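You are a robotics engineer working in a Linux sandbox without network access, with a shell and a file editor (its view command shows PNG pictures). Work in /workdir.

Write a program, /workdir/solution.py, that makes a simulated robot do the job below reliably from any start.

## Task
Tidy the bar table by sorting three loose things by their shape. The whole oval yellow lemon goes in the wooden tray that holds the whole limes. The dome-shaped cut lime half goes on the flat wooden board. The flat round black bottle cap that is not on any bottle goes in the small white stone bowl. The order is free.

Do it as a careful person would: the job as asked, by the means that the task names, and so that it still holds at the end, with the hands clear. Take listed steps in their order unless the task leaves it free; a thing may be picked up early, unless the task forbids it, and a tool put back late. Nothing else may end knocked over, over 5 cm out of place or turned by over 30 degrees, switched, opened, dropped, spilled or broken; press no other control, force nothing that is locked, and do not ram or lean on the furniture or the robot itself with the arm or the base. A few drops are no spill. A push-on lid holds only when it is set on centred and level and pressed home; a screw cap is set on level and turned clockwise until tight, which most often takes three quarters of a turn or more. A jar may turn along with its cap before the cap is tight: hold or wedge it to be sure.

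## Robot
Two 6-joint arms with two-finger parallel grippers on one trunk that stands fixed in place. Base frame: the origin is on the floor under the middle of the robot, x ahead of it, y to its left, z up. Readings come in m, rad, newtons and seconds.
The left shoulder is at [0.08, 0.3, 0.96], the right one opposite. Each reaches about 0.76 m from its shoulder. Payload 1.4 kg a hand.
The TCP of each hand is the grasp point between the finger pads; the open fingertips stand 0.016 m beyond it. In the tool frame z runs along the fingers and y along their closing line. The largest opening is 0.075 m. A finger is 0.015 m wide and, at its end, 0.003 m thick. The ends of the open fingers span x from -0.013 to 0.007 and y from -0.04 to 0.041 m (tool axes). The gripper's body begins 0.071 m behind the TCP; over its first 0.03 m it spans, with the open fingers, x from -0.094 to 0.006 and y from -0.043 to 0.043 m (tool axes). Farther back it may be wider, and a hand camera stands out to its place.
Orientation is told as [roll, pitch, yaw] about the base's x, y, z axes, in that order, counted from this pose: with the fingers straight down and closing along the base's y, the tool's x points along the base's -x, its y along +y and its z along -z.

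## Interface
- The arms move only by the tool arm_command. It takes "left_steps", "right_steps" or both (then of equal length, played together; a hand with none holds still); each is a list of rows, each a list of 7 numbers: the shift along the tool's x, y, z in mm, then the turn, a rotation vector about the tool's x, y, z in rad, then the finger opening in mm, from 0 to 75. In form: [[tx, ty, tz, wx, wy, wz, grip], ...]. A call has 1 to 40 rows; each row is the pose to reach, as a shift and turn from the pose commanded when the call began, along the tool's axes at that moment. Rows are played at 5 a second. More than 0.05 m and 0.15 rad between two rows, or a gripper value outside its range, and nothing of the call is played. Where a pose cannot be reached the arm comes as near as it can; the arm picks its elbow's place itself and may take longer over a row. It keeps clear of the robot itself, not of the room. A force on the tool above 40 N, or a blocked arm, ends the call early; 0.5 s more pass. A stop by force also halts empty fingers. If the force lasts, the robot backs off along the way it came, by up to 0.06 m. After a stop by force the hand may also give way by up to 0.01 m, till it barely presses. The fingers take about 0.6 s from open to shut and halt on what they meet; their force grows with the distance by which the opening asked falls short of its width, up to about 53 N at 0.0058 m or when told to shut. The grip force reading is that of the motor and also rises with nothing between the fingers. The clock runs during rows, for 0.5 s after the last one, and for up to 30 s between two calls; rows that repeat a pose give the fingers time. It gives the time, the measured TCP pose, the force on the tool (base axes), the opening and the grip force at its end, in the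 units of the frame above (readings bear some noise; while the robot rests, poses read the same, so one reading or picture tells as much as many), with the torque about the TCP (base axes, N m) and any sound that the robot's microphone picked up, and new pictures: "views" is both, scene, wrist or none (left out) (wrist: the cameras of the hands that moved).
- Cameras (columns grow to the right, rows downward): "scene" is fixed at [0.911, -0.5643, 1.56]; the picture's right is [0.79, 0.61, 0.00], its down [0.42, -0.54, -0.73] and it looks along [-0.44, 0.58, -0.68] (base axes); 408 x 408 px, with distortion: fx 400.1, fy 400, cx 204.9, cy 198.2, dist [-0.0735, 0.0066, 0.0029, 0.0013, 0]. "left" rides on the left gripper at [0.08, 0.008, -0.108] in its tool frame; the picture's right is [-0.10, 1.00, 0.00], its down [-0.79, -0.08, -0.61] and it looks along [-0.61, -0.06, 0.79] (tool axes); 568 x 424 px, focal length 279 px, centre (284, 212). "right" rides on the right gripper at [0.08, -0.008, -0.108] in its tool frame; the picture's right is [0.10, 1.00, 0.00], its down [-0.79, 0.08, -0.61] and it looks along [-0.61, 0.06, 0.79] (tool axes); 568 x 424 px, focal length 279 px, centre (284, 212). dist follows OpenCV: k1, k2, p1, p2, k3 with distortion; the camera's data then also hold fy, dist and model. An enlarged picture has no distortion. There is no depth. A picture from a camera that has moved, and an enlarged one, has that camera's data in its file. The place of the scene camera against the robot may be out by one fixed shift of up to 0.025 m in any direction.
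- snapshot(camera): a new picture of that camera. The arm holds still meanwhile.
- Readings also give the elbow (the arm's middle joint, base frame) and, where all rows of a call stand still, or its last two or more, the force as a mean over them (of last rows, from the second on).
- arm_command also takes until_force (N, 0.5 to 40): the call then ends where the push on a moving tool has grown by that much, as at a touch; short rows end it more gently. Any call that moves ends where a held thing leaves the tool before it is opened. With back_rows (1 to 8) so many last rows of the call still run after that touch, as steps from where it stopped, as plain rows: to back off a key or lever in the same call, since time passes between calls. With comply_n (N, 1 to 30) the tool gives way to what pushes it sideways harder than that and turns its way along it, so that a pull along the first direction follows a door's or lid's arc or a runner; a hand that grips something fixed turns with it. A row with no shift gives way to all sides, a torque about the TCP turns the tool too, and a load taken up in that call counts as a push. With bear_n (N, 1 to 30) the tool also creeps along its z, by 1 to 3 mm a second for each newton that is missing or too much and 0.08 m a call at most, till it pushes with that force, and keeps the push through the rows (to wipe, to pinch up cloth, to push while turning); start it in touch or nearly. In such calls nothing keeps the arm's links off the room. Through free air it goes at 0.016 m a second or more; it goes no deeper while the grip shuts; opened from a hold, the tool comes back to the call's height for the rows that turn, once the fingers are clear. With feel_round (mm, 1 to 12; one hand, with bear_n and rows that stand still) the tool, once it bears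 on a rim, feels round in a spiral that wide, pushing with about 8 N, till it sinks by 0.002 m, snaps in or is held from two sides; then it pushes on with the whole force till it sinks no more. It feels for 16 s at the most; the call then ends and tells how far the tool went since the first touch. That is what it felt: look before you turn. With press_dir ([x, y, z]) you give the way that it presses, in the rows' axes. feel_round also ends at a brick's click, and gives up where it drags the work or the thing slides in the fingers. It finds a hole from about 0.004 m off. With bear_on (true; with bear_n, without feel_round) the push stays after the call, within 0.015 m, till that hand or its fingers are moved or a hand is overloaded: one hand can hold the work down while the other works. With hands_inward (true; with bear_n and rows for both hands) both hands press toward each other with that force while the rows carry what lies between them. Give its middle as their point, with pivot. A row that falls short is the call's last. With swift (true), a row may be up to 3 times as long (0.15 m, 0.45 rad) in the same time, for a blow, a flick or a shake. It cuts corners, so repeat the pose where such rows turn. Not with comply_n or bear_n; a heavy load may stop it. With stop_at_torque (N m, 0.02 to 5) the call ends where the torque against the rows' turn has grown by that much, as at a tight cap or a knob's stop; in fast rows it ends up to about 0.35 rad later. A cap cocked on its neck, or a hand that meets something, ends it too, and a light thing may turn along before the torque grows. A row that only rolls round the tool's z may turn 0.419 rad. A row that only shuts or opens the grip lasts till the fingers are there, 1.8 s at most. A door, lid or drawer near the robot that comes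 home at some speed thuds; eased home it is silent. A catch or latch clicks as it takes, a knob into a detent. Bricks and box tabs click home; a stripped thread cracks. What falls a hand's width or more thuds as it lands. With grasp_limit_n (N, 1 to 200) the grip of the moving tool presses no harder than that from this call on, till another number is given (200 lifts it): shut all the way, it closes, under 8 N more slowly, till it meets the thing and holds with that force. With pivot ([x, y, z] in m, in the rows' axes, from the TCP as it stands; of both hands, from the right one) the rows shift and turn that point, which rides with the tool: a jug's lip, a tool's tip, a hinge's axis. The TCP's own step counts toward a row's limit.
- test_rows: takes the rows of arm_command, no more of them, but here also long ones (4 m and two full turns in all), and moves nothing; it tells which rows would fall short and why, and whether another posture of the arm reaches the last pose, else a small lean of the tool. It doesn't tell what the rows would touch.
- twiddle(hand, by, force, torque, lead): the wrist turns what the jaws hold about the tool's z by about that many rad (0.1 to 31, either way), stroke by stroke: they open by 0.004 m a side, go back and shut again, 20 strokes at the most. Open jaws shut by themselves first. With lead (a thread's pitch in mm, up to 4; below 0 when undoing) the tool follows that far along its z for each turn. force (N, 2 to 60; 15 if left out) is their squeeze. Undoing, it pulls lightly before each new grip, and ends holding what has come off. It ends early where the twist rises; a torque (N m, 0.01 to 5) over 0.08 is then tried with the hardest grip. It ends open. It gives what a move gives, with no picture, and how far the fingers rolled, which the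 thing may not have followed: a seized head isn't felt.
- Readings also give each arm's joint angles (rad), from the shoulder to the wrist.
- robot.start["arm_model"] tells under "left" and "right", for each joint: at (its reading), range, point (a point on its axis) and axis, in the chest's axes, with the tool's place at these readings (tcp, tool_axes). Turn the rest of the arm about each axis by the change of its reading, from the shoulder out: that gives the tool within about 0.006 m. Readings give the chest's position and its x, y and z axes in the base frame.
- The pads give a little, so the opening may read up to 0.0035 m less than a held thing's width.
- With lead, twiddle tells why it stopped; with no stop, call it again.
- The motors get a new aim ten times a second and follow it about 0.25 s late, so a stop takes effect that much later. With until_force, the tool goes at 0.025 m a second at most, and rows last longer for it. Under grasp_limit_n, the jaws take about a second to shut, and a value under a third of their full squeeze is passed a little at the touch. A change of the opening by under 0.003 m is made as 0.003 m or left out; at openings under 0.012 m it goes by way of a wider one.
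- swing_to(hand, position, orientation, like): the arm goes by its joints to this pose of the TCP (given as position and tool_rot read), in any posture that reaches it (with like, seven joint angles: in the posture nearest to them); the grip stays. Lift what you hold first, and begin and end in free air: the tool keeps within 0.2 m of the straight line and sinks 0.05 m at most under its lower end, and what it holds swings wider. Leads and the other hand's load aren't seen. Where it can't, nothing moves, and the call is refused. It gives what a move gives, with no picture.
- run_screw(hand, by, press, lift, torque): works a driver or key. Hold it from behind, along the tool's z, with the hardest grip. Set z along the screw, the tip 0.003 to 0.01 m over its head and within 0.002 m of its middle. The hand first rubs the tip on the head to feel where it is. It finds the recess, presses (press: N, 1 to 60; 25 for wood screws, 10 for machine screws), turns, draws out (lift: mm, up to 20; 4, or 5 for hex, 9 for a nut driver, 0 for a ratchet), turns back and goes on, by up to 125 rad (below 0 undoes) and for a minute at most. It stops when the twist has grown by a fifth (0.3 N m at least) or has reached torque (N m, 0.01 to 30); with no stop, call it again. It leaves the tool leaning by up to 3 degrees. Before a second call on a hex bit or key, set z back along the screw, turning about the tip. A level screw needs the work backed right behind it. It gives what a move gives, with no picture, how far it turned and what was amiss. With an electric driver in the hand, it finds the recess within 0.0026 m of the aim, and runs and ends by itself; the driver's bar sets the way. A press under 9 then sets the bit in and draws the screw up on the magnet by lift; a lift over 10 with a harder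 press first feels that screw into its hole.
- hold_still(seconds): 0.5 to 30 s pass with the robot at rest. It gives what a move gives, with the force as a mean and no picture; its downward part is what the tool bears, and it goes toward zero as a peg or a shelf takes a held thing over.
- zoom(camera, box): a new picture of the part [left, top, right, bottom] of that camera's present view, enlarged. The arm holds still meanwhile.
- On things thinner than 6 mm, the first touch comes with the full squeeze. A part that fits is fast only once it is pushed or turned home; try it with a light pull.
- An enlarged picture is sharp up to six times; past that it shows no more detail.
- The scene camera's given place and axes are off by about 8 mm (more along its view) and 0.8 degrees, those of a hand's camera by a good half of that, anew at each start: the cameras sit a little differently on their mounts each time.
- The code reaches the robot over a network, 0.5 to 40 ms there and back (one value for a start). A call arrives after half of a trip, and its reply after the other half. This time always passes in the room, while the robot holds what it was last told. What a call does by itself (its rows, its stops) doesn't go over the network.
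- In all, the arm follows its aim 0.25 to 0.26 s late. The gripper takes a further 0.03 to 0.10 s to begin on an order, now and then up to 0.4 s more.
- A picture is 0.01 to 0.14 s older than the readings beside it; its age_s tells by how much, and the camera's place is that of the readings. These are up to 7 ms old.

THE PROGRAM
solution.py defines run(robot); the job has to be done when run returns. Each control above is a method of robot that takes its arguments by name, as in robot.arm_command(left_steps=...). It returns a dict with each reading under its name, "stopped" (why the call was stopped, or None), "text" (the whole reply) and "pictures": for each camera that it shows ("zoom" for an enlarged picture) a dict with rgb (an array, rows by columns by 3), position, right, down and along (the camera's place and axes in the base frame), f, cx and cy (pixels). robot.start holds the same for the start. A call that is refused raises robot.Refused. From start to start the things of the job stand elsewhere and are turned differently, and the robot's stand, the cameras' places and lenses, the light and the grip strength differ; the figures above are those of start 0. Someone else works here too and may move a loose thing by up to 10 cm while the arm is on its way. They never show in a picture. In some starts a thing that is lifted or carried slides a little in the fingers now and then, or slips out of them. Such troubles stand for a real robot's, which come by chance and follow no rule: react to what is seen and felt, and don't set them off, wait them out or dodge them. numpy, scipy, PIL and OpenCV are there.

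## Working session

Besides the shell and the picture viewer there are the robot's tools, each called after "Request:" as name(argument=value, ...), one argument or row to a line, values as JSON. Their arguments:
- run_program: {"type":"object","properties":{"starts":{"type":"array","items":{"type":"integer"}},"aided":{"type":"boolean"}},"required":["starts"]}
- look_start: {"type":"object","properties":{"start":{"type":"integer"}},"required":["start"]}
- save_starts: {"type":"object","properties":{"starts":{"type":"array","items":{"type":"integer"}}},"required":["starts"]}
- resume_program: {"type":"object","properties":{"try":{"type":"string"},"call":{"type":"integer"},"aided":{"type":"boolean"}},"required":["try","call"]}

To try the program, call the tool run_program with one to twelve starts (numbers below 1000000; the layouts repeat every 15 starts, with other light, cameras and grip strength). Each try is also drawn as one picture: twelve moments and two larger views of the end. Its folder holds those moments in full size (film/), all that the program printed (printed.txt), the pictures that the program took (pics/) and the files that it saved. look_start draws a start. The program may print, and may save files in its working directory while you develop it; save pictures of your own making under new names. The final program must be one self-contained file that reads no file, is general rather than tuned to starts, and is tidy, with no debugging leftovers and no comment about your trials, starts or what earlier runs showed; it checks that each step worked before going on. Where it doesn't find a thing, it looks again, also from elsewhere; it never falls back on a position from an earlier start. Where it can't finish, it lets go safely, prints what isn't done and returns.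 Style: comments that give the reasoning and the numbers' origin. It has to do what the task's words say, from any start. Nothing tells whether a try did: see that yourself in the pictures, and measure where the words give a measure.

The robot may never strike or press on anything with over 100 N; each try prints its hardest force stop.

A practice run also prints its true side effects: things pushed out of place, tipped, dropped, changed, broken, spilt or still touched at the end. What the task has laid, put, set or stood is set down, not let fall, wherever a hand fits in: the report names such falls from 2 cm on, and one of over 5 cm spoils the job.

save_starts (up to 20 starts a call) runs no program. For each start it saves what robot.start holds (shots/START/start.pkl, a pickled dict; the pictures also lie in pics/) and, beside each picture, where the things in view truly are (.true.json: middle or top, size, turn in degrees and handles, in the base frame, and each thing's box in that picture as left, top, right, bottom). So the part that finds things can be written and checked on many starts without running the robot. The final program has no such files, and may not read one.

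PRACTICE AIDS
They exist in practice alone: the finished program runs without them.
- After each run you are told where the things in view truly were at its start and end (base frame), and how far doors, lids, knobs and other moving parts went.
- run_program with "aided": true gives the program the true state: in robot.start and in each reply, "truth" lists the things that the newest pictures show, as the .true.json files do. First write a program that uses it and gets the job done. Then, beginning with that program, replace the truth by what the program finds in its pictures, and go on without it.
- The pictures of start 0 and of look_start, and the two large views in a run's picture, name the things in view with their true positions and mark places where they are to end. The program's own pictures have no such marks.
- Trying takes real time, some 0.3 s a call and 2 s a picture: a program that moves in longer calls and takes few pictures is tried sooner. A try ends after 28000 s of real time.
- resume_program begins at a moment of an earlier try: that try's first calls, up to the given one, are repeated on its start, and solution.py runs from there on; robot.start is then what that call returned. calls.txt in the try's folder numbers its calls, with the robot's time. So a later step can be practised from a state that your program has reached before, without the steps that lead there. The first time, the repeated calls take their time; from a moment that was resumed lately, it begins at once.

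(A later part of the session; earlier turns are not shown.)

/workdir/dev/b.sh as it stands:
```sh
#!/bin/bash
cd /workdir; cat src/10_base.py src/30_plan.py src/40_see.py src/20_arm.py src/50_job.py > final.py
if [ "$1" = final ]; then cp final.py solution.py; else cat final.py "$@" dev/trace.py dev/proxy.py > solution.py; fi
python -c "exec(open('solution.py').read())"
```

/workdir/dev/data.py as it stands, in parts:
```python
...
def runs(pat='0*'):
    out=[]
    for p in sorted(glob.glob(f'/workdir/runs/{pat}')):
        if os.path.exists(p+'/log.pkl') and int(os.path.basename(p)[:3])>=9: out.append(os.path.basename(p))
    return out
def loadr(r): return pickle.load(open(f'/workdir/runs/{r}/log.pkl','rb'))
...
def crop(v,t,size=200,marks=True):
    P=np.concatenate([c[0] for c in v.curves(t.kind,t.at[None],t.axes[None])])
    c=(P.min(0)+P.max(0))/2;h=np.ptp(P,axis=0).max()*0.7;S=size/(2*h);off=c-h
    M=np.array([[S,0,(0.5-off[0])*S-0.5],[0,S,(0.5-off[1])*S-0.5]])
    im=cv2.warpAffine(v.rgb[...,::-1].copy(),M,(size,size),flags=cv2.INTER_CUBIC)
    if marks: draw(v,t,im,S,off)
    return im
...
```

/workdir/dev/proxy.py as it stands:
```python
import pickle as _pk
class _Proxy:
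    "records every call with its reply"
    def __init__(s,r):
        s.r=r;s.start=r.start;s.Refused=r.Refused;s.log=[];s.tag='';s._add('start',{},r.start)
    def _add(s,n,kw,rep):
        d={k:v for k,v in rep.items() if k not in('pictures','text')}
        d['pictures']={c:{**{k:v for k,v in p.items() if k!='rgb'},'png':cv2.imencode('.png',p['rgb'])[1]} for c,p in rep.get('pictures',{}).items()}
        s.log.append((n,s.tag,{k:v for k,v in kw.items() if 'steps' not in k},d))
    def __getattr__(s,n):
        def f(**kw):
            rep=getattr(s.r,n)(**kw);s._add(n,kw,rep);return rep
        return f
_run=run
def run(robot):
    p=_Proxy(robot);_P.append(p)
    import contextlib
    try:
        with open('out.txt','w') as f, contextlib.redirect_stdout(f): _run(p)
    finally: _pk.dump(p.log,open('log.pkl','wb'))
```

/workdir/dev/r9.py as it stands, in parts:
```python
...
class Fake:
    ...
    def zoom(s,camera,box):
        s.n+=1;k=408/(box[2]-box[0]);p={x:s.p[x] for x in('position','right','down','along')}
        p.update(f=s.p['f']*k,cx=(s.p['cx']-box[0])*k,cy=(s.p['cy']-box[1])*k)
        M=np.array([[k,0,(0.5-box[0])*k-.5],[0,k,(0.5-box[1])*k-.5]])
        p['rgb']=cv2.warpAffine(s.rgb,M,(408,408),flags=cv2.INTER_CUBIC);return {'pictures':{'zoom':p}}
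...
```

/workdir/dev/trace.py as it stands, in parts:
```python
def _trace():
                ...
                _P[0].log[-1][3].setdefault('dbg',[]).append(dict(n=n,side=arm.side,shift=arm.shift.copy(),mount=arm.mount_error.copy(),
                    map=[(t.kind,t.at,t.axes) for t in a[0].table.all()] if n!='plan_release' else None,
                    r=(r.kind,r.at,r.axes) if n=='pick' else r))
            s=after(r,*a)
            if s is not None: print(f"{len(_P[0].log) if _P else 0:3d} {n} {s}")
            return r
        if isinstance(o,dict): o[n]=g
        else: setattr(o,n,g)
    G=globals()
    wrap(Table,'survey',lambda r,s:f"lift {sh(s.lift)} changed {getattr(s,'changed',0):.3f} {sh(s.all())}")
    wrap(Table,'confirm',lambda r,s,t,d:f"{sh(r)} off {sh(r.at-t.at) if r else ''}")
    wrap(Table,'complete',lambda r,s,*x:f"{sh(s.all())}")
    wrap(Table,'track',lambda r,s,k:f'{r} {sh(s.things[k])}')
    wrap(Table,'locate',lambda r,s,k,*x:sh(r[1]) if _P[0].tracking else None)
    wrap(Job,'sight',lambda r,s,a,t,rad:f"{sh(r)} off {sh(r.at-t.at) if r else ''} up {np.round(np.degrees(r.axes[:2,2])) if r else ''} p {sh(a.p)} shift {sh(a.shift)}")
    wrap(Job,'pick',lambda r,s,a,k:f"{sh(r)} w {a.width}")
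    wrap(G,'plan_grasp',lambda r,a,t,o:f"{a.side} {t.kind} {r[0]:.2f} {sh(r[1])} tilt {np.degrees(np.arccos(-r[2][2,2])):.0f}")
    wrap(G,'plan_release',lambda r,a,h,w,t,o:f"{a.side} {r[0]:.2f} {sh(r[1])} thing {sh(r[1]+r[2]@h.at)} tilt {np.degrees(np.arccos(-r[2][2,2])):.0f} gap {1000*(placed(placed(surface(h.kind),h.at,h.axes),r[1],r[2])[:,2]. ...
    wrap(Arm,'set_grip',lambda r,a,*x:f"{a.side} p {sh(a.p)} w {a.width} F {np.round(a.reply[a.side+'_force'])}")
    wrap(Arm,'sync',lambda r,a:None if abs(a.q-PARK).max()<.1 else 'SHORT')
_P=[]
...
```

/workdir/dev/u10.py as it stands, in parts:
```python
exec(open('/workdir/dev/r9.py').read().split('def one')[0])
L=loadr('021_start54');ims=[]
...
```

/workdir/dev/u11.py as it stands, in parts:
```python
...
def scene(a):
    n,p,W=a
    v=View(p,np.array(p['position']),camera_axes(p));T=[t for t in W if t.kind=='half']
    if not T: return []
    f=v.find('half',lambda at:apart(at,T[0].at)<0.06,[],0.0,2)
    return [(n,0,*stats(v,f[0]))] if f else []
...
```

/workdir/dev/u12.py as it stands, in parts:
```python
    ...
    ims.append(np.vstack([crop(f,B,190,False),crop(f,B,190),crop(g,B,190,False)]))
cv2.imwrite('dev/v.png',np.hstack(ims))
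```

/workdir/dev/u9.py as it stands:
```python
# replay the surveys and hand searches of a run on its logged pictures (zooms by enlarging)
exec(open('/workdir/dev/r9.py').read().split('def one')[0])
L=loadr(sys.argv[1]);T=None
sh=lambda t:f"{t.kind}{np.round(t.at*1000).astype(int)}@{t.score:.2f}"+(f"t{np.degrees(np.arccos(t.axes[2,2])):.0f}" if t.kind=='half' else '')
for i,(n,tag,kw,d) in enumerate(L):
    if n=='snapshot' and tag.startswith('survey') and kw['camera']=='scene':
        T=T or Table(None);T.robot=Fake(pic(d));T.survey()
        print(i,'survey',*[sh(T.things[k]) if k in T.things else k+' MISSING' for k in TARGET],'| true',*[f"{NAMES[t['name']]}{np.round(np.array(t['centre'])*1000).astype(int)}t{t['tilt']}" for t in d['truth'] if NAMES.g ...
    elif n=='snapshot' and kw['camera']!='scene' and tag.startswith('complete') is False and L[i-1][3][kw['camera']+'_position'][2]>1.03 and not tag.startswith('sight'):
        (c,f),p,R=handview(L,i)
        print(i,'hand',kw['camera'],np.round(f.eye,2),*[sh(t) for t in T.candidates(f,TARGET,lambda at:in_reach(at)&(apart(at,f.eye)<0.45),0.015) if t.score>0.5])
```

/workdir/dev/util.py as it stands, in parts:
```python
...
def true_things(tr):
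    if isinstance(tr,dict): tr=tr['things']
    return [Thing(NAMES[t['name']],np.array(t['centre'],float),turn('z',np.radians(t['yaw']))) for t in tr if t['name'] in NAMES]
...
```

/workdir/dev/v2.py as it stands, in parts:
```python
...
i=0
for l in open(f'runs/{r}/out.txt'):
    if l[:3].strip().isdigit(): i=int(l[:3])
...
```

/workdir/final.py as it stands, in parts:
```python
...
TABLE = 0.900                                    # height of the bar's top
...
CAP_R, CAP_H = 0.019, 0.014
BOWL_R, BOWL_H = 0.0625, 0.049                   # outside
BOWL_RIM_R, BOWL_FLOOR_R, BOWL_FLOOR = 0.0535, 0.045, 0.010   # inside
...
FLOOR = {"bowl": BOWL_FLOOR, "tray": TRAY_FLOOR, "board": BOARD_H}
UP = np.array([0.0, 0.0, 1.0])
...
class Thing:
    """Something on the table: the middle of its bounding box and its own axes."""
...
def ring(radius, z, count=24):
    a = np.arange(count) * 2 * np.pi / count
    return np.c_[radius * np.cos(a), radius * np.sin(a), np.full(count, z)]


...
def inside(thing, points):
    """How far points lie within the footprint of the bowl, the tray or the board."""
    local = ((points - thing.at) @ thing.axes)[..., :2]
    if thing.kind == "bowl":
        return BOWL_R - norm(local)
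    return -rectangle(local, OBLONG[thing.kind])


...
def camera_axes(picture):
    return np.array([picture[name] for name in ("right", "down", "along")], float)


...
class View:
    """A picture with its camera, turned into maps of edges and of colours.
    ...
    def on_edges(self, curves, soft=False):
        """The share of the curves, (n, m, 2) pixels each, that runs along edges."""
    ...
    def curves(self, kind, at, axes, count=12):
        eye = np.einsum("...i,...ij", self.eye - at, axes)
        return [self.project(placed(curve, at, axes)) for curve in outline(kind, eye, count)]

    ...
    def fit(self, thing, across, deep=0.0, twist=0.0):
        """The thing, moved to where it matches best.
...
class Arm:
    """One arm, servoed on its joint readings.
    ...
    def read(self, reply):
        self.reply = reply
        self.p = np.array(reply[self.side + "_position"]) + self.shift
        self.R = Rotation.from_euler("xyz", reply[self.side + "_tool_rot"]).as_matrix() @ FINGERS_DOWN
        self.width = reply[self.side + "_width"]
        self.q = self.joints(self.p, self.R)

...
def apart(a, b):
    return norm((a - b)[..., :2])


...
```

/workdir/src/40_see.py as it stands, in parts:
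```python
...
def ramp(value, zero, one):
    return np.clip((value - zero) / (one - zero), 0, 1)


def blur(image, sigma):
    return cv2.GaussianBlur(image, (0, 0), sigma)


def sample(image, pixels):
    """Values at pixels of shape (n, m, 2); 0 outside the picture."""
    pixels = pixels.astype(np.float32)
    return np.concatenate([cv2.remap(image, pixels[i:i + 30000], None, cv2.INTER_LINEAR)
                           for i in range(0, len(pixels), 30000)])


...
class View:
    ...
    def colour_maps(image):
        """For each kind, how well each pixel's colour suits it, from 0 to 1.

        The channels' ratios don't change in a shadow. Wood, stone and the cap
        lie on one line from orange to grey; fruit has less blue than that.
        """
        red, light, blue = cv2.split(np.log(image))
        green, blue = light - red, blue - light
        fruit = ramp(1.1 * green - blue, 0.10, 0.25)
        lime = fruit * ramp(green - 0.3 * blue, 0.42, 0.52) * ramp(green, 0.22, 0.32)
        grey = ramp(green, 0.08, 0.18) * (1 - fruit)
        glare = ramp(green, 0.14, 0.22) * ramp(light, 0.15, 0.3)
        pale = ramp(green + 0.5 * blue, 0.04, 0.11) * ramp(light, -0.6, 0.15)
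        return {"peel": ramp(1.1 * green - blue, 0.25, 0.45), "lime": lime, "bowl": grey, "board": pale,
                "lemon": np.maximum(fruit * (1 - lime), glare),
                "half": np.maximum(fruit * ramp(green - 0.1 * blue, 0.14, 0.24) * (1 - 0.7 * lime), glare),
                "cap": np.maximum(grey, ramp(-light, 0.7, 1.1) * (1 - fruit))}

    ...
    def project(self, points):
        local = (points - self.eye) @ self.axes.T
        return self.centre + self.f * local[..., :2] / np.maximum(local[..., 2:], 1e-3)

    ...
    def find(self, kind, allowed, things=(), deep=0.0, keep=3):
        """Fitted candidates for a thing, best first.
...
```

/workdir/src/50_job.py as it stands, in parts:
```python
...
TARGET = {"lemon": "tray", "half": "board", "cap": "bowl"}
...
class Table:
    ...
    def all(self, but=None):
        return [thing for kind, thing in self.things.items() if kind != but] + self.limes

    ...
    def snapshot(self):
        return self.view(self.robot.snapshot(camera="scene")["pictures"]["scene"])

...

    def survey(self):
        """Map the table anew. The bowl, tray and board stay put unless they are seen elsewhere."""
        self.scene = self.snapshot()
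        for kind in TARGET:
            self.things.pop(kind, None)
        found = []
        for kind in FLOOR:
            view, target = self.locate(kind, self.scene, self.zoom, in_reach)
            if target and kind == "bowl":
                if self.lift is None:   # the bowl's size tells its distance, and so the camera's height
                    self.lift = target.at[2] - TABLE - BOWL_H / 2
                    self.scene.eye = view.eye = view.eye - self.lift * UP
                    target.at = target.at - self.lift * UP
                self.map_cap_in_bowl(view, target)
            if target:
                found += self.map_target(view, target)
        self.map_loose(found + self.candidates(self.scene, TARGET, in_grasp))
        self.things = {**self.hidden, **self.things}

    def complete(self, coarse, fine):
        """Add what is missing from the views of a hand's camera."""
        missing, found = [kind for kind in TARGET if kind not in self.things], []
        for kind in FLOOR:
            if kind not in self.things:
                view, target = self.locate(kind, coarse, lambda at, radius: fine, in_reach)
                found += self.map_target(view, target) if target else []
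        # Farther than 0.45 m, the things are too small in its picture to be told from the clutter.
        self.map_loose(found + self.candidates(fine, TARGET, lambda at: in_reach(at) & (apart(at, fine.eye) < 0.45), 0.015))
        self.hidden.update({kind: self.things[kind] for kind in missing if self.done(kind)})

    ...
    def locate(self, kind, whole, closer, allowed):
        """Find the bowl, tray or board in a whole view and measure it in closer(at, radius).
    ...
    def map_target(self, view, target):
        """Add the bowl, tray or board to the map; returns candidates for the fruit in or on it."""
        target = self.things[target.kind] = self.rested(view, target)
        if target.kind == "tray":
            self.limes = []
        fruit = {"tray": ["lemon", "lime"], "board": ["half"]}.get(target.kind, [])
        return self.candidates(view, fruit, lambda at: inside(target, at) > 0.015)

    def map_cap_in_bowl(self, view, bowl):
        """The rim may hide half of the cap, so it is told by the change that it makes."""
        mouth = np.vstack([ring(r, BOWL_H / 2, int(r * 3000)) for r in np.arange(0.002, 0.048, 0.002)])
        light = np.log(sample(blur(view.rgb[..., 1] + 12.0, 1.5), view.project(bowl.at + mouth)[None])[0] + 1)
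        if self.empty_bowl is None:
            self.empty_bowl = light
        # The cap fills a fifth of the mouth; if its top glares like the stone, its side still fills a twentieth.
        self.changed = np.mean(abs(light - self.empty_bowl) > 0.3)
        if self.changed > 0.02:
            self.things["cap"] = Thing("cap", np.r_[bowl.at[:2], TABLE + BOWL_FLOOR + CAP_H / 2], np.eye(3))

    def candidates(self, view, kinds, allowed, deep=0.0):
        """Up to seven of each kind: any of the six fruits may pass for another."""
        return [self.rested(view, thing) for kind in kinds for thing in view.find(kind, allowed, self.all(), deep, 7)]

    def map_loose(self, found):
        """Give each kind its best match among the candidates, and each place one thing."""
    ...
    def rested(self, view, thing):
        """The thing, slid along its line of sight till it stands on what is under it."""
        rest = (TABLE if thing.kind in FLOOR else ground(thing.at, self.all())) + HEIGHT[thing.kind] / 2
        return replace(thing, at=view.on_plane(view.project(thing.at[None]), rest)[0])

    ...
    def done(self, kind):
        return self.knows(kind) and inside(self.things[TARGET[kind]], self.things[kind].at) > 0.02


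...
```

```bash
cd /workdir; head -c 900 runs/020_start45/calls.txt; echo; ls runs/020_start45; python - <<'EOF'
def rep(a,b):
    global s
    assert s.count(a)==1,(s.count(a),a)
    s=s.replace(a,b)
p='src/40_see.py';s=open(p).read()
rep('fruit * ramp(green - 0.1 * blue, 0.14, 0.24) * (1 - 0.7 * lime), glare)','fruit * ramp(green - 0.1 * blue, 0.14, 0.24), glare)')
open(p,'w').write(s)
p='src/50_job.py';s=open(p).read()
a=s.index('    def survey(self)');b=s.index('    def complete(')
s=s[:a]+'''    def survey(self):
        """Map the table anew. The bowl, tray and board stay put unless they are seen elsewhere."""
        self.scene = self.snapshot()
        for kind in TARGET:
            self.things.pop(kind, None)
        found, filled = [], False
        for kind in FLOOR:
            view, target = self.locate(kind, self.scene, self.zoom, in_reach)
            if target and kind == "bowl":
                if self.lift is None:   # the bowl's size tells its distance, and so the camera's height
                    self.lift = target.at[2] - TABLE - BOWL_H / 2
                    self.scene.eye = view.eye = view.eye - self.lift * UP
                    target.at = target.at - self.lift * UP
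                filled = self.filled(view, target)
            if target:
                found += self.map_target(view, target)
        self.map_loose(found + self.candidates(self.scene, TARGET, in_grasp))
        if filled and "cap" not in self.things:
            self.things["cap"] = Thing("cap", np.r_[self.things["bowl"].at[:2], TABLE + BOWL_FLOOR + CAP_H / 2], np.eye(3))
        self.things = {**self.hidden, **self.things}

'''+s[b:]
a=s.index('    def map_cap_in_bowl(');b=s.index('    def candidates(')
s=s[:a]+'''    def filled(self, view, bowl):
        """Whether something has come into the bowl. Its rim may hide half of the cap, so the change tells."""
        mouth = np.vstack([ring(r, BOWL_H / 2, int(r * 3000)) for r in np.arange(0.002, 0.048, 0.002)])
        light = np.log(sample(blur(view.rgb[..., 1] + 12.0, 1.5), view.project(bowl.at + mouth)[None])[0] + 1)
        if self.empty_bowl is None:
            self.empty_bowl = light
        # The cap fills a fifth of the mouth; if its top glares like the stone, its side still fills a twentieth.
        self.changed = np.mean(abs(light - self.empty_bowl) > 0.3)
        return self.changed > 0.035

'''+s[b:]
rep('''        """Up to seven of each kind: any of the six fruits may pass for another."""
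        return [self.rested(view, thing) for kind in kinds for thing in view.find(kind, allowed, self.all(), deep, 7)]
''','''        """Up to seven of each kind, since any of the six fruits may pass for another."""
        found = [self.rested(view, thing) for kind in kinds for thing in view.find(kind, allowed, self.all(), deep, 7)]
        tray = self.things.get("tray")      # what looks like the half in there is a lime
        return [thing for thing in found if not (thing.kind == "half" and tray and inside(tray, thing.at) > 0)]
''')
open(p,'w').write(s)
EOF
grep -ah survey runs/01[2-9]*/out.txt runs/02*/out.txt | awk '{print $6}' | sort -n | uniq -c | awk '{printf "%s:%s ",$2,$1}'
```

```text
1 1.6 s arm_command
2 3.1 s arm_command
3 7.0 s arm_command
4 7.7 s swing_to
5 11.7 s arm_command
6 12.4 s swing_to
7 12.4 s snapshot
8 12.6 s zoom
9 12.8 s zoom
10 14.0 s zoom
11 24.7 s arm_command
12 25.7 s hold_still
13 25.7 s snapshot
14 26.1 s zoom
15 27.8 s arm_command
16 28.8 s hold_still
17 28.8 s snapshot
18 29.2 s zoom
19 30.8 s arm_command
20 31.8 s hold_still
21 31.8 s snapshot
22 33.6 s arm_command
23 34.6 s hold_still
24 34.6 s snapshot
25 36.1 s arm_command
26 37.1 s hold_still
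27 37.1 s snapshot
28 38.4 s arm_command
29 39.4 s hold_still
30 39.5 s snapshot
31 40.6 s arm_command
32 41.7 s hold_still
33 41.7 s snapshot
34 43.8 s arm_command
35 44.8 s hold_still
36 44.9 s snapshot
37 45.0 s zoom
38 54.3 s arm_command
39 55.3 s hold_still
40 55.3 s snapshot
41 55.5 s zoom
42 59.0 s arm_command
43 60.0 s hold_still
44 61.4 s arm_command
45 63.3 s arm_command
46 71.0 s arm_comm
calls.txt
film
film.png
log.pkl
out.txt
pics
printed.txt
solution.py
-3:7 0.000:167 0.028:4 0.029:1 0.039:1 0.040:4 0.061:1 0.079:2 0.080:3 0.094:1 0.097:1 0.101:1 0.104:1 0.120:1 0.123:1 0.137:1 0.147:1 0.157:1 0.162:4 0.163:1 0.167:1 0.175:2 0.184:1 0.187:1 0.194:1 0.196:1 0.199:1 0.202:1 0.216:1 0.218:1 0.236:1 0.239:1 0.240:1 0.243:1 0.245:2 0.254:1 0.258:1 0.266:1 0.268:1 0.275:1 0.277:1 0.278:2 0.279:1 0.280:4 0.281:1 0.282:1 0.289:1 0.303:1 0.309:1 
```

```bash
cd /workdir; python - <<'EOF'
def rep(a,b):
    global s
    assert s.count(a)==1,(s.count(a),a)
    s=s.replace(a,b)
p='src/50_job.py';s=open(p).read()
rep('found, filled = [], False','found, bowl = [], None')
rep('filled = self.filled(view, target)','bowl = view, target')
a=s.index('        if filled and "cap"');b=s.index('        self.things = {**self.hidden')
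s=s[:a]+'''        if bowl:
            self.map_cap_in_bowl(*bowl)
'''+s[b:]
a=s.index('    def filled(');b=s.index('    def candidates(')
s=s[:a]+'''    def map_cap_in_bowl(self, view, bowl):
        """The rim may hide half of the cap, so it is told by the change that it makes."""
        mouth = np.vstack([ring(r, BOWL_H / 2, int(r * 3000)) for r in np.arange(0.002, 0.048, 0.002)])
        light = np.log(sample(blur(view.rgb[..., 1] + 12.0, 1.5), view.project(bowl.at + mouth)[None])[0] + 1)
        if self.empty_bowl is None or ("cap" in self.things and not self.done("cap")):
            self.empty_bowl = light
        # The cap fills a fifth of the mouth; if its top glares like the stone, its side still fills a twentieth.
        self.changed = np.mean(abs(light - self.empty_bowl) > 0.3)
        if self.changed > 0.02:
            self.things["cap"] = Thing("cap", np.r_[bowl.at[:2], TABLE + BOWL_FLOOR + CAP_H / 2], np.eye(3))

'''+s[b:]
open(p,'w').write(s)
p='dev/trace.py';s=open(p).read()
rep('''    G=globals()
''','''    G=globals()
    _f=Arm.follow
    def follow(s,*a,**k):
        if _P: _P[0].log[-1][3].setdefault('sag',[]).append((s.side,s.q-(s.command-s.play),s.p.copy(),s.grip))
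        return _f(s,*a,**k)
    Arm.follow=follow
''')
open(p,'w').write(s)
EOF
OMP_NUM_THREADS=1 python dev/r9.py | cut -c1-150; python dev/u12.py 55:110:half 58:103:half 60:111:half 60:92:half; OMP_NUM_THREADS=1 python dev/u4.py half 1; for s in 55 57 58 60; do python dev/u9.py 022_start$s | grep survey | cut -c1-190 | tail -2; done
```

```text
bowl median 0.76 lowest [(1055, 0.59), (1043, 0.63), (1032, 0.66), (1025, 0.66), (1020, 0.67)] err 90% 3.0
tray median 0.52 lowest [(9, 0.35), (1032, 0.4), (1055, 0.41), (1046, 0.42), (1031, 0.43)] err 90% 3.0
board median 0.7 lowest [(1016, 0.39), (1030, 0.43), (9, 0.45), (1043, 0.47), (1052, 0.5)] err 90% 8.0
lemon median 0.93 lowest [(8, 0.75), (1041, 0.77), (11, 0.8), (1056, 0.81), (1034, 0.82)] err 90% 5.0
half median 1.0 lowest [(1008, 0.83), (1023, 0.86), (1013, 0.87), (1034, 0.89), (1043, 0.89)] err 90% 5.0
cap median 0.83 lowest [(1021, 0.6), (9, 0.7), (1023, 0.71), (1012, 0.72), (1036, 0.75)] err 90% 3.0
lime median 0.69 lowest [(1055, 0.4), (1036, 0.4), (1043, 0.41), (1025, 0.44), (1030, 0.45)] err 90% 0.0
zooms 4.775
55:110:half coarse 0.86 fine 0.83 [  3. -16.   4.] edges [0.97, 0.7, 0.97] steep -0.01
58:103:half coarse 0.89 fine 0.92 [ 1. -6. -4.] edges [1.11, 0.85, 1.11] steep 0.05
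60:111:half coarse 0.94 fine 0.87 [  3. -12.   9.] edges [1.0, 0.71, 1.0] steep 0.05
60:92:half coarse 0.78 fine 0.82 [ 2. -6. 10.] edges [1.1, 0.58, 1.1] steep -0.26
half 213 score [0.745 0.808 0.855 0.959] err [0.006 0.017 0.019 0.026] false [0.    0.655 0.767 0.809]
  low [('start35', 46, 0.745, 0.007, 0.0, 0.0), ('start20', 48, 0.781, 0.007, 0.0, 0.0), ('start51', 56, 0.783, 0.011, 0.0, 0.0), ('start31', 62, 0.787, 0.004, 0.0, 0.0), ('start51', 59, 0.806, 0.01, 0.532, 0.032)]
  far [('start60', 119, 0.857, 0.026, 0.77, 0.037), ('start40', 47, 1.015, 0.02, 0.733, 0.033), ('start40', 43, 0.983, 0.02, 0.679, 0.038), ('start55', 47, 0.912, 0.019, 0.0, 0.0)]
  false [('start31', 59, 0.848, 0.005, 0.809, 0.065), ('start27', 41, 1.046, 0.018, 0.786, 0.048), ('start60', 110, 0.868, 0.015, 0.776, 0.033), ('start60', 119, 0.857, 0.026, 0.77, 0.037), ('start62', 145, 0.979, 0.01, 0.768, 0.033)]
214 survey lemon[ 661 -265  934]@0.70 half[461  -4 913]@1.15t29 cap[613 -77 917]@0.00 | true lemon[ 677 -259  939]t38 half[474   6 915]t35 cap[614 -62 919]t0
240 survey lemon[ 661 -265  934]@0.70 half[461  -5 913]@1.15t27 cap[613 -78 917]@0.00 | true lemon[ 677 -259  939]t38 half[474   6 915]t35 cap[614 -62 919]t0
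164 survey lemon[ 675 -312  934]@0.77 half[404   7 913]@0.67t31 cap[682 -82 907]@0.89 | true lemon[ 684 -313  943]t62 half[412   6 915]t35 cap[684 -79 907]t0
207 survey lemon[ 675 -312  934]@0.77 half[532  90 935]@0.78t1 cap[682 -82 907]@0.89 | true lemon[ 684 -313  943]t62 half[535  91 935]t0 cap[684 -79 907]t0
185 survey lemon[ 526 -181  934]@0.67 half[460 153 913]@0.90t34 cap[693   5 917]@0.00 | true
217 survey lemon[ 526 -181  934]@0.66 half[460 153 913]@0.90t34 cap[693   5 917]@0.00 | true
202 survey lemon[ 729 -131  934]@0.86 half[513  -6 913]@0.97t34 cap MISSING | true lemon[ 746 -133  933]t68 half[534  -6 915]t35 cap[638  -3 907]t180
235 survey lemon[ 729 -131  934]@0.85 half[514  -6 913]@0.98t34 cap MISSING | true lemon[ 746 -133  933]t68 half[534  -6 915]t35 cap[638  -3 907]t180
```

```bash
cd /workdir; cat > dev/u13.py <<'EOF'
exec(open('/workdir/dev/r9.py').read().split('def one')[0])
import copy
ims=[];kind=sys.argv[1]
for r in runs(sys.argv[2]):
    L=loadr(r);seen=None
    for i,(n,tag,kw,d) in enumerate(L):
        if n=='snapshot' and kw['camera']=='scene' and tag.startswith('survey'):
            t=[t for t in d['truth'] if NAMES.get(t['name'])==kind and t['tilt']>30 and t['centre'][2]<0.916]
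            if not t or seen==t[0]['centre']: continue
            seen=t[0]['centre'];lift=float(open(f'runs/{r}/out.txt').readline().split()[3]);p=pic(d);v=View(p,np.array(p['position'])-lift*UP,camera_axes(p));W=true_things(t)[0]
            F=v.find(kind,lambda at:apart(at,W.at)<0.04);B=F[0] if F else v.fit(W,0.025)
            C=v.curves(kind,B.at[None],B.axes[None],16);print(r,i,bool(F),round(B.score,2),[round(float(v.on_edges([x])[0]),2) for x in C])
            g=copy.copy(v);g.rgb=np.repeat((v.colours[kind]*255).astype(np.uint8)[...,None],3,2)
            ims.append(np.vstack([crop(v,B,150,False),crop(v,B,150),crop(g,B,150,False)]))
cv2.imwrite('dev/v.png',np.hstack(ims))
EOF
python dev/u13.py cap '022*' && echo ok
```

```text
022_start58 96 True 0.56 [0.14, 0.09, 0.99, 0.06, 0.24]
022_start59 98 True 0.32 [0.14, 0.06, 0.46, 0.17, 0.0]
022_start60 169 True 0.4 [0.26, 0.14, 0.67, 0.71, 0.11]
022_start62 102 True 0.66 [0.26, 0.3, 1.03, 0.22, 0.14]
ok
```

View /workdir/dev/v.png

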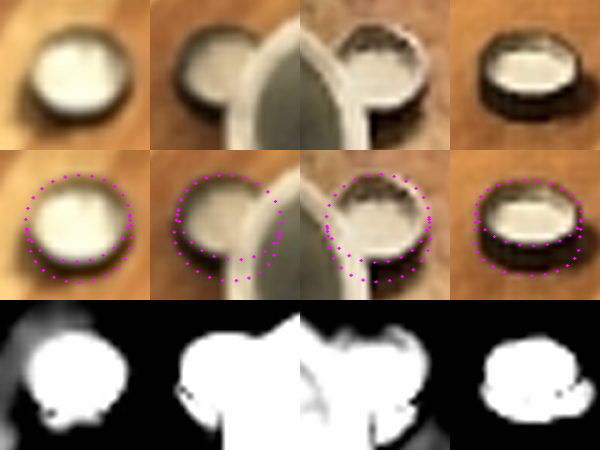

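```bash
cd /workdir; dev/b.sh
```

```text
(no output)
```

Request:
run_program(
  starts=[63,64,65,66,67,68,69,70,71,72,73,74],
  aided=true,
)

```text
start 63: the program ran to its end; ended at 183 s after 98 calls; force stops 0; side effects: none; picture: runs/023_start63/film.png
truly, at the start (base frame, m): lemon middle [0.464, -0.132, 0.928], turned 123.0 degrees; wooden fruit tray middle [0.65, -0.13, 0.917], turned 0.0 degrees; lime half middle [0.456, 0.045, 0.913], turned 130.0 degrees; wooden board middle [0.557, 0.357, 0.911], turned -99.0 degrees; whiskey cap middle [0.54, 0.055, 0.907], turned -70.0 degrees; white mortar middle [0.692, 0.04, 0.925], turned 100.0 degrees; lime middle [0.579, -0.163, 0.929], turned -82.0 degrees; lime middle [0.581, -0.088, 0.929], turned -92.0 degrees; lime middle [0.649, -0.165, 0.929], turned -82.0 degrees; lime middle [0.651, -0.09, 0.929], turned -92.0 degrees; tongs middle [0.745, -0.365, 0.915], turned -86.0 degrees
truly, at the end (base frame, m): lemon middle [0.732, -0.138, 0.934], turned -116.0 degrees; wooden fruit tray middle [0.65, -0.13, 0.917], turned 0.0 degrees; lime half middle [0.538, 0.355, 0.935], turned 170.0 degrees; wooden board middle [0.557, 0.357, 0.911], turned -99.0 degrees; whiskey cap middle [0.699, 0.034, 0.919], turned -51.0 degrees; white mortar middle [0.692, 0.04, 0.925], turned 100.0 degrees

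start 64: the program ran to its end; ended at 189 s after 118 calls; force stops 0; side effects: none; picture: runs/023_start64/film.png
truly, at the start (base frame, m): lemon middle [0.512, -0.165, 0.928], turned 66.0 degrees; wooden fruit tray middle [0.7, -0.18, 0.917], turned 0.0 degrees; lime half middle [0.495, 0.114, 0.913], turned -156.0 degrees; wooden board middle [0.71, 0.2, 0.911], turned 0.0 degrees; whiskey cap middle [0.59, 0.005, 0.907], turned -70.0 degrees; white mortar middle [0.746, 0.003, 0.925], turned 180.0 degrees; lime middle [0.629, -0.213, 0.929], turned -82.0 degrees; lime middle [0.631, -0.138, 0.929], turned -92.0 degrees; lime middle [0.699, -0.215, 0.929], turned -82.0 degrees; lime middle [0.701, -0.14, 0.929], turned -92.0 degrees; tongs middle [0.795, -0.415, 0.915], turned -86.0 degrees
truly, at the end (base frame, m): lemon middle [0.774, -0.177, 0.934], turned 52.0 degrees; wooden fruit tray middle [0.7, -0.18, 0.917], turned 0.0 degrees; lime half middle [0.648, 0.212, 0.935], turned -142.0 degrees; wooden board middle [0.71, 0.2, 0.911], turned 0.0 degrees; whiskey cap middle [0.732, 0.009, 0.919], turned -69.0 degrees; white mortar middle [0.746, 0.003, 0.925], turned 180.0 degrees

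start 65: the program ran to its end; ended at 185 s after 110 calls; force stops 0; side effects: none; picture: runs/023_start65/film.png
truly, at the start (base frame, m): lemon middle [0.463, -0.055, 0.928], turned 99.0 degrees; wooden fruit tray middle [0.556, -0.291, 0.917], turned -9.0 degrees; lime half middle [0.455, 0.092, 0.913], turned 111.0 degrees; wooden board middle [0.654, 0.228, 0.911], turned 95.0 degrees; whiskey cap middle [0.54, -0.045, 0.907], turned -70.0 degrees; white mortar middle [0.702, -0.033, 0.925], turned -174.0 degrees; lime middle [0.481, -0.312, 0.929], turned -91.0 degrees; lime middle [0.495, -0.239, 0.929], turned -101.0 degrees; lime middle [0.55, -0.325, 0.929], turned -91.0 degrees; lime middle [0.563, -0.252, 0.929], turned -101.0 degrees
truly, at the end (base frame, m): lemon middle [0.621, -0.305, 0.934], turned 48.0 degrees; wooden fruit tray middle [0.556, -0.291, 0.917], turned -9.0 degrees; lime half middle [0.633, 0.294, 0.935], turned 136.0 degrees; wooden board middle [0.654, 0.228, 0.911], turned 95.0 degrees; whiskey cap middle [0.713, -0.029, 0.919], turned -71.0 degrees; white mortar middle [0.702, -0.033, 0.925], turned -174.0 degrees; lime middle [0.481, -0.312, 0.929], turned -91.0 degrees

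start 66: the program ran to its end; ended at 171 s after 100 calls; force stops 0; side effects: none; picture: runs/023_start66/film.png
truly, at the start (base frame, m): lemon middle [0.469, -0.042, 0.928], turned -124.0 degrees; wooden fruit tray middle [0.65, -0.13, 0.917], turned 0.0 degrees; lime half middle [0.446, 0.127, 0.913], turned 89.0 degrees; wooden board middle [0.567, 0.313, 0.911], turned 168.0 degrees; whiskey cap middle [0.54, 0.055, 0.907], turned -70.0 degrees; white mortar middle [0.743, 0.065, 0.925], turned -54.0 degrees; lime middle [0.579, -0.163, 0.929], turned -82.0 degrees; lime middle [0.581, -0.088, 0.929], turned -92.0 degrees; lime middle [0.649, -0.165, 0.929], turned -82.0 degrees; lime middle [0.651, -0.09, 0.929], turned -92.0 degrees; tongs middle [0.745, -0.365, 0.915], turned -86.0 degrees
truly, at the end (base frame, m): lemon middle [0.73, -0.143, 0.934], turned -142.0 degrees; wooden fruit tray middle [0.65, -0.13, 0.917], turned 0.0 degrees; lime half middle [0.516, 0.327, 0.935], turned 117.0 degrees; wooden board middle [0.567, 0.313, 0.911], turned 168.0 degrees; whiskey cap middle [0.735, 0.07, 0.919], turned -78.0 degrees; white mortar middle [0.733, 0.07, 0.925], turned -52.0 degrees

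start 67: the program ran to its end; ended at 202 s after 126 calls; force stops 0; side effects: none; picture: runs/023_start67/film.png
truly, at the start (base frame, m): lemon middle [0.492, -0.077, 0.928], turned 38.0 degrees; wooden fruit tray middle [0.608, -0.264, 0.917], turned -17.0 degrees; lime half middle [0.494, 0.139, 0.913], turned -127.0 degrees; wooden board middle [0.704, 0.215, 0.911], turned 3.0 degrees; whiskey cap middle [0.59, 0.005, 0.907], turned -70.0 degrees; white mortar middle [0.696, 0.017, 0.925], turned -174.0 degrees; lime middle [0.53, -0.275, 0.929], turned -99.0 degrees; lime middle [0.555, -0.204, 0.929], turned -109.0 degrees; lime middle [0.597, -0.297, 0.929], turned -99.0 degrees; lime middle [0.621, -0.226, 0.929], turned -109.0 degrees
truly, at the end (base frame, m): lemon middle [0.664, -0.313, 0.934], turned 35.0 degrees; wooden fruit tray middle [0.608, -0.264, 0.917], turned -17.0 degrees; lime half middle [0.641, 0.22, 0.935], turned -113.0 degrees; wooden board middle [0.704, 0.215, 0.911], turned 3.0 degrees; whiskey cap middle [0.694, 0.025, 0.919], turned -78.0 degrees; white mortar middle [0.695, 0.017, 0.925], turned -175.0 degrees

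start 68: the program ran to its end; ended at 187 s after 117 calls; force stops 0; side effects: none; picture: runs/023_start68/film.png
truly, at the start (base frame, m): lemon middle [0.442, -0.227, 0.928], turned -36.0 degrees; wooden fruit tray middle [0.65, -0.23, 0.917], turned 0.0 degrees; lime half middle [0.461, -0.083, 0.913], turned 173.0 degrees; wooden board middle [0.594, 0.237, 0.911], turned -177.0 degrees; whiskey cap middle [0.54, -0.045, 0.907], turned -70.0 degrees; white mortar middle [0.714, -0.045, 0.925], turned -110.0 degrees; lime middle [0.579, -0.263, 0.929], turned -82.0 degrees; lime middle [0.581, -0.188, 0.929], turned -92.0 degrees; lime middle [0.649, -0.265, 0.929], turned -82.0 degrees; lime middle [0.651, -0.19, 0.929], turned -92.0 degrees
truly, at the end (base frame, m): lemon middle [0.726, -0.237, 0.934], turned 56.0 degrees; wooden fruit tray middle [0.65, -0.23, 0.917], turned 0.0 degrees; lime half middle [0.534, 0.223, 0.935], turned -153.0 degrees; wooden board middle [0.594, 0.237, 0.911], turned -177.0 degrees; whiskey cap middle [0.728, -0.046, 0.919], turned -82.0 degrees; white mortar middle [0.714, -0.045, 0.925], turned -110.0 degrees

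start 69: the program ran to its end; ended at 183 s after 105 calls; force stops 0; side effects: none; picture: runs/023_start69/film.png
truly, at the start (base frame, m): lemon middle [0.493, -0.021, 0.928], turned 157.0 degrees; wooden fruit tray middle [0.7, -0.18, 0.917], turned 0.0 degrees; lime half middle [0.498, 0.09, 0.913], turned 11.0 degrees; wooden board middle [0.717, 0.26, 0.911], turned -180.0 degrees; whiskey cap middle [0.59, 0.005, 0.907], turned -70.0 degrees; white mortar middle [0.755, -0.002, 0.925], turned -179.0 degrees; lime middle [0.629, -0.213, 0.929], turned -82.0 degrees; lime middle [0.631, -0.138, 0.929], turned -92.0 degrees; lime middle [0.699, -0.215, 0.929], turned -82.0 degrees; lime middle [0.701, -0.14, 0.929], turned -92.0 degrees; tongs middle [0.795, -0.415, 0.915], turned -86.0 degrees
truly, at the end (base frame, m): lemon middle [0.782, -0.193, 0.936], turned -131.0 degrees; wooden fruit tray middle [0.7, -0.18, 0.917], turned 0.0 degrees; lime half middle [0.649, 0.27, 0.935], turned 31.0 degrees; wooden board middle [0.717, 0.26, 0.911], turned -180.0 degrees; whiskey cap middle [0.74, 0.001, 0.919], turned -74.0 degrees; white mortar middle [0.755, -0.002, 0.925], turned -179.0 degrees

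start 70: the program ran to its end; ended at 182 s after 110 calls; force stops 0; side effects: none; picture: runs/023_start70/film.png
truly, at the start (base frame, m): lemon middle [0.414, -0.262, 0.928], turned -131.0 degrees; wooden fruit tray middle [0.642, -0.261, 0.917], turned 1.0 degrees; lime half middle [0.383, -0.1, 0.913], turned -42.0 degrees; wooden board middle [0.537, 0.17, 0.911], turned 9.0 degrees; whiskey cap middle [0.49, -0.095, 0.907], turned -70.0 degrees; white mortar middle [0.629, -0.068, 0.925], turned -158.0 degrees; lime middle [0.571, -0.294, 0.929], turned -81.0 degrees; lime middle [0.573, -0.219, 0.929], turned -91.0 degrees; lime middle [0.641, -0.296, 0.929], turned -81.0 degrees; lime middle [0.643, -0.221, 0.929], turned -91.0 degrees; tongs middle [0.695, -0.515, 0.915], turned -86.0 degrees
truly, at the end (base frame, m): lemon middle [0.724, -0.274, 0.934], turned -133.0 degrees; wooden fruit tray middle [0.642, -0.261, 0.917], turned 1.0 degrees; lime half middle [0.476, 0.195, 0.935], turned -4.0 degrees; wooden board middle [0.517, 0.224, 0.911], turned 9.0 degrees; whiskey cap middle [0.644, -0.061, 0.919], turned -74.0 degrees; white mortar middle [0.629, -0.068, 0.925], turned -158.0 degrees

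start 71: the program ran to its end; ended at 206 s after 120 calls; force stops 0; side effects: none; picture: runs/023_start71/film.png
truly, at the start (base frame, m): lemon middle [0.454, -0.179, 0.928], turned 103.0 degrees; wooden fruit tray middle [0.65, -0.18, 0.917], turned 0.0 degrees; lime half middle [0.431, 0.044, 0.913], turned -102.0 degrees; wooden board middle [0.625, 0.284, 0.911], turned 2.0 degrees; whiskey cap middle [0.54, 0.005, 0.907], turned -70.0 degrees; white mortar middle [0.698, 0.001, 0.925], turned 84.0 degrees; lime middle [0.579, -0.213, 0.929], turned -82.0 degrees; lime middle [0.581, -0.138, 0.929], turned -92.0 degrees; lime middle [0.649, -0.215, 0.929], turned -82.0 degrees; lime middle [0.651, -0.14, 0.929], turned -92.0 degrees
truly, at the end (base frame, m): lemon middle [0.733, -0.194, 0.937], turned 62.0 degrees; wooden fruit tray middle [0.65, -0.18, 0.917], turned 0.0 degrees; lime half middle [0.585, 0.288, 0.935], turned -70.0 degrees; wooden board middle [0.625, 0.284, 0.911], turned 2.0 degrees; whiskey cap middle [0.709, 0.017, 0.919], turned -47.0 degrees; white mortar middle [0.698, 0.001, 0.925], turned 84.0 degrees

start 72: the program ran to its end; ended at 182 s after 105 calls; force stops 0; side effects: none; picture: runs/023_start72/film.png
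truly, at the start (base frame, m): lemon middle [0.418, -0.273, 0.928], turned -93.0 degrees; wooden fruit tray middle [0.6, -0.28, 0.917], turned 0.0 degrees; lime half middle [0.397, -0.071, 0.913], turned -162.0 degrees; wooden board middle [0.578, 0.103, 0.911], turned -174.0 degrees; whiskey cap middle [0.49, -0.095, 0.907], turned -70.0 degrees; white mortar middle [0.755, -0.105, 0.925], turned 14.0 degrees; lime middle [0.529, -0.313, 0.929], turned -82.0 degrees; lime middle [0.531, -0.238, 0.929], turned -92.0 degrees; lime middle [0.599, -0.315, 0.929], turned -82.0 degrees; lime middle [0.601, -0.24, 0.929], turned -92.0 degrees; tongs middle [0.695, -0.515, 0.915], turned -86.0 degrees
truly, at the end (base frame, m): lemon middle [0.668, -0.301, 0.934], turned 158.0 degrees; wooden fruit tray middle [0.6, -0.28, 0.917], turned 0.0 degrees; lime half middle [0.603, 0.078, 0.935], turned -128.0 degrees; wooden board middle [0.676, 0.084, 0.911], turned -174.0 degrees; whiskey cap middle [0.754, -0.116, 0.919], turned -108.0 degrees; white mortar middle [0.755, -0.105, 0.925], turned 15.0 degrees; lime middle [0.529, -0.313, 0.929], turned -82.0 degrees

start 73: the program ran to its end; ended at 172 s after 104 calls; force stops 0; side effects: none; picture: runs/023_start73/film.png
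truly, at the start (base frame, m): lemon middle [0.409, -0.2, 0.928], turned 70.0 degrees; wooden fruit tray middle [0.6, -0.18, 0.917], turned 0.0 degrees; lime half middle [0.404, 0.152, 0.913], turned -168.0 degrees; wooden board middle [0.673, 0.223, 0.911], turned -6.0 degrees; whiskey cap middle [0.49, 0.005, 0.907], turned -70.0 degrees; white mortar middle [0.676, 0.003, 0.925], turned -120.0 degrees; lime middle [0.529, -0.213, 0.929], turned -82.0 degrees; lime middle [0.531, -0.138, 0.929], turned -92.0 degrees; lime middle [0.599, -0.215, 0.929], turned -82.0 degrees; lime middle [0.601, -0.14, 0.929], turned -92.0 degrees; tongs middle [0.695, -0.415, 0.915], turned -86.0 degrees
truly, at the end (base frame, m): lemon middle [0.678, -0.195, 0.936], turned 35.0 degrees; wooden fruit tray middle [0.6, -0.18, 0.917], turned 0.0 degrees; lime half middle [0.601, 0.233, 0.935], turned -148.0 degrees; wooden board middle [0.673, 0.223, 0.911], turned -6.0 degrees; whiskey cap middle [0.69, -0.004, 0.919], turned -57.0 degrees; white mortar middle [0.676, 0.003, 0.925], turned -120.0 degrees

start 74: the program ran to its end; ended at 190 s after 128 calls; force stops 0; side effects: none; picture: runs/023_start74/film.png
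truly, at the start (base frame, m): lemon middle [0.469, -0.106, 0.928], turned -74.0 degrees; wooden fruit tray middle [0.65, -0.13, 0.917], turned 0.0 degrees; lime half middle [0.455, 0.093, 0.913], turned 116.0 degrees; wooden board middle [0.601, 0.321, 0.911], turned -172.0 degrees; whiskey cap middle [0.54, 0.055, 0.907], turned -70.0 degrees; white mortar middle [0.729, 0.051, 0.925], turned 24.0 degrees; lime middle [0.579, -0.163, 0.929], turned -82.0 degrees; lime middle [0.581, -0.088, 0.929], turned -92.0 degrees; lime middle [0.649, -0.165, 0.929], turned -82.0 degrees; lime middle [0.651, -0.09, 0.929], turned -92.0 degrees; tongs middle [0.745, -0.365, 0.915], turned -86.0 degrees
truly, at the end (base frame, m): lemon middle [0.732, -0.126, 0.935], turned -132.0 degrees; wooden fruit tray middle [0.65, -0.13, 0.917], turned 0.0 degrees; lime half middle [0.587, 0.332, 0.935], turned 138.0 degrees; wooden board middle [0.601, 0.321, 0.911], turned -172.0 degrees; whiskey cap middle [0.731, 0.045, 0.919], turned -88.0 degrees; white mortar middle [0.729, 0.051, 0.925], turned 24.0 degrees
```

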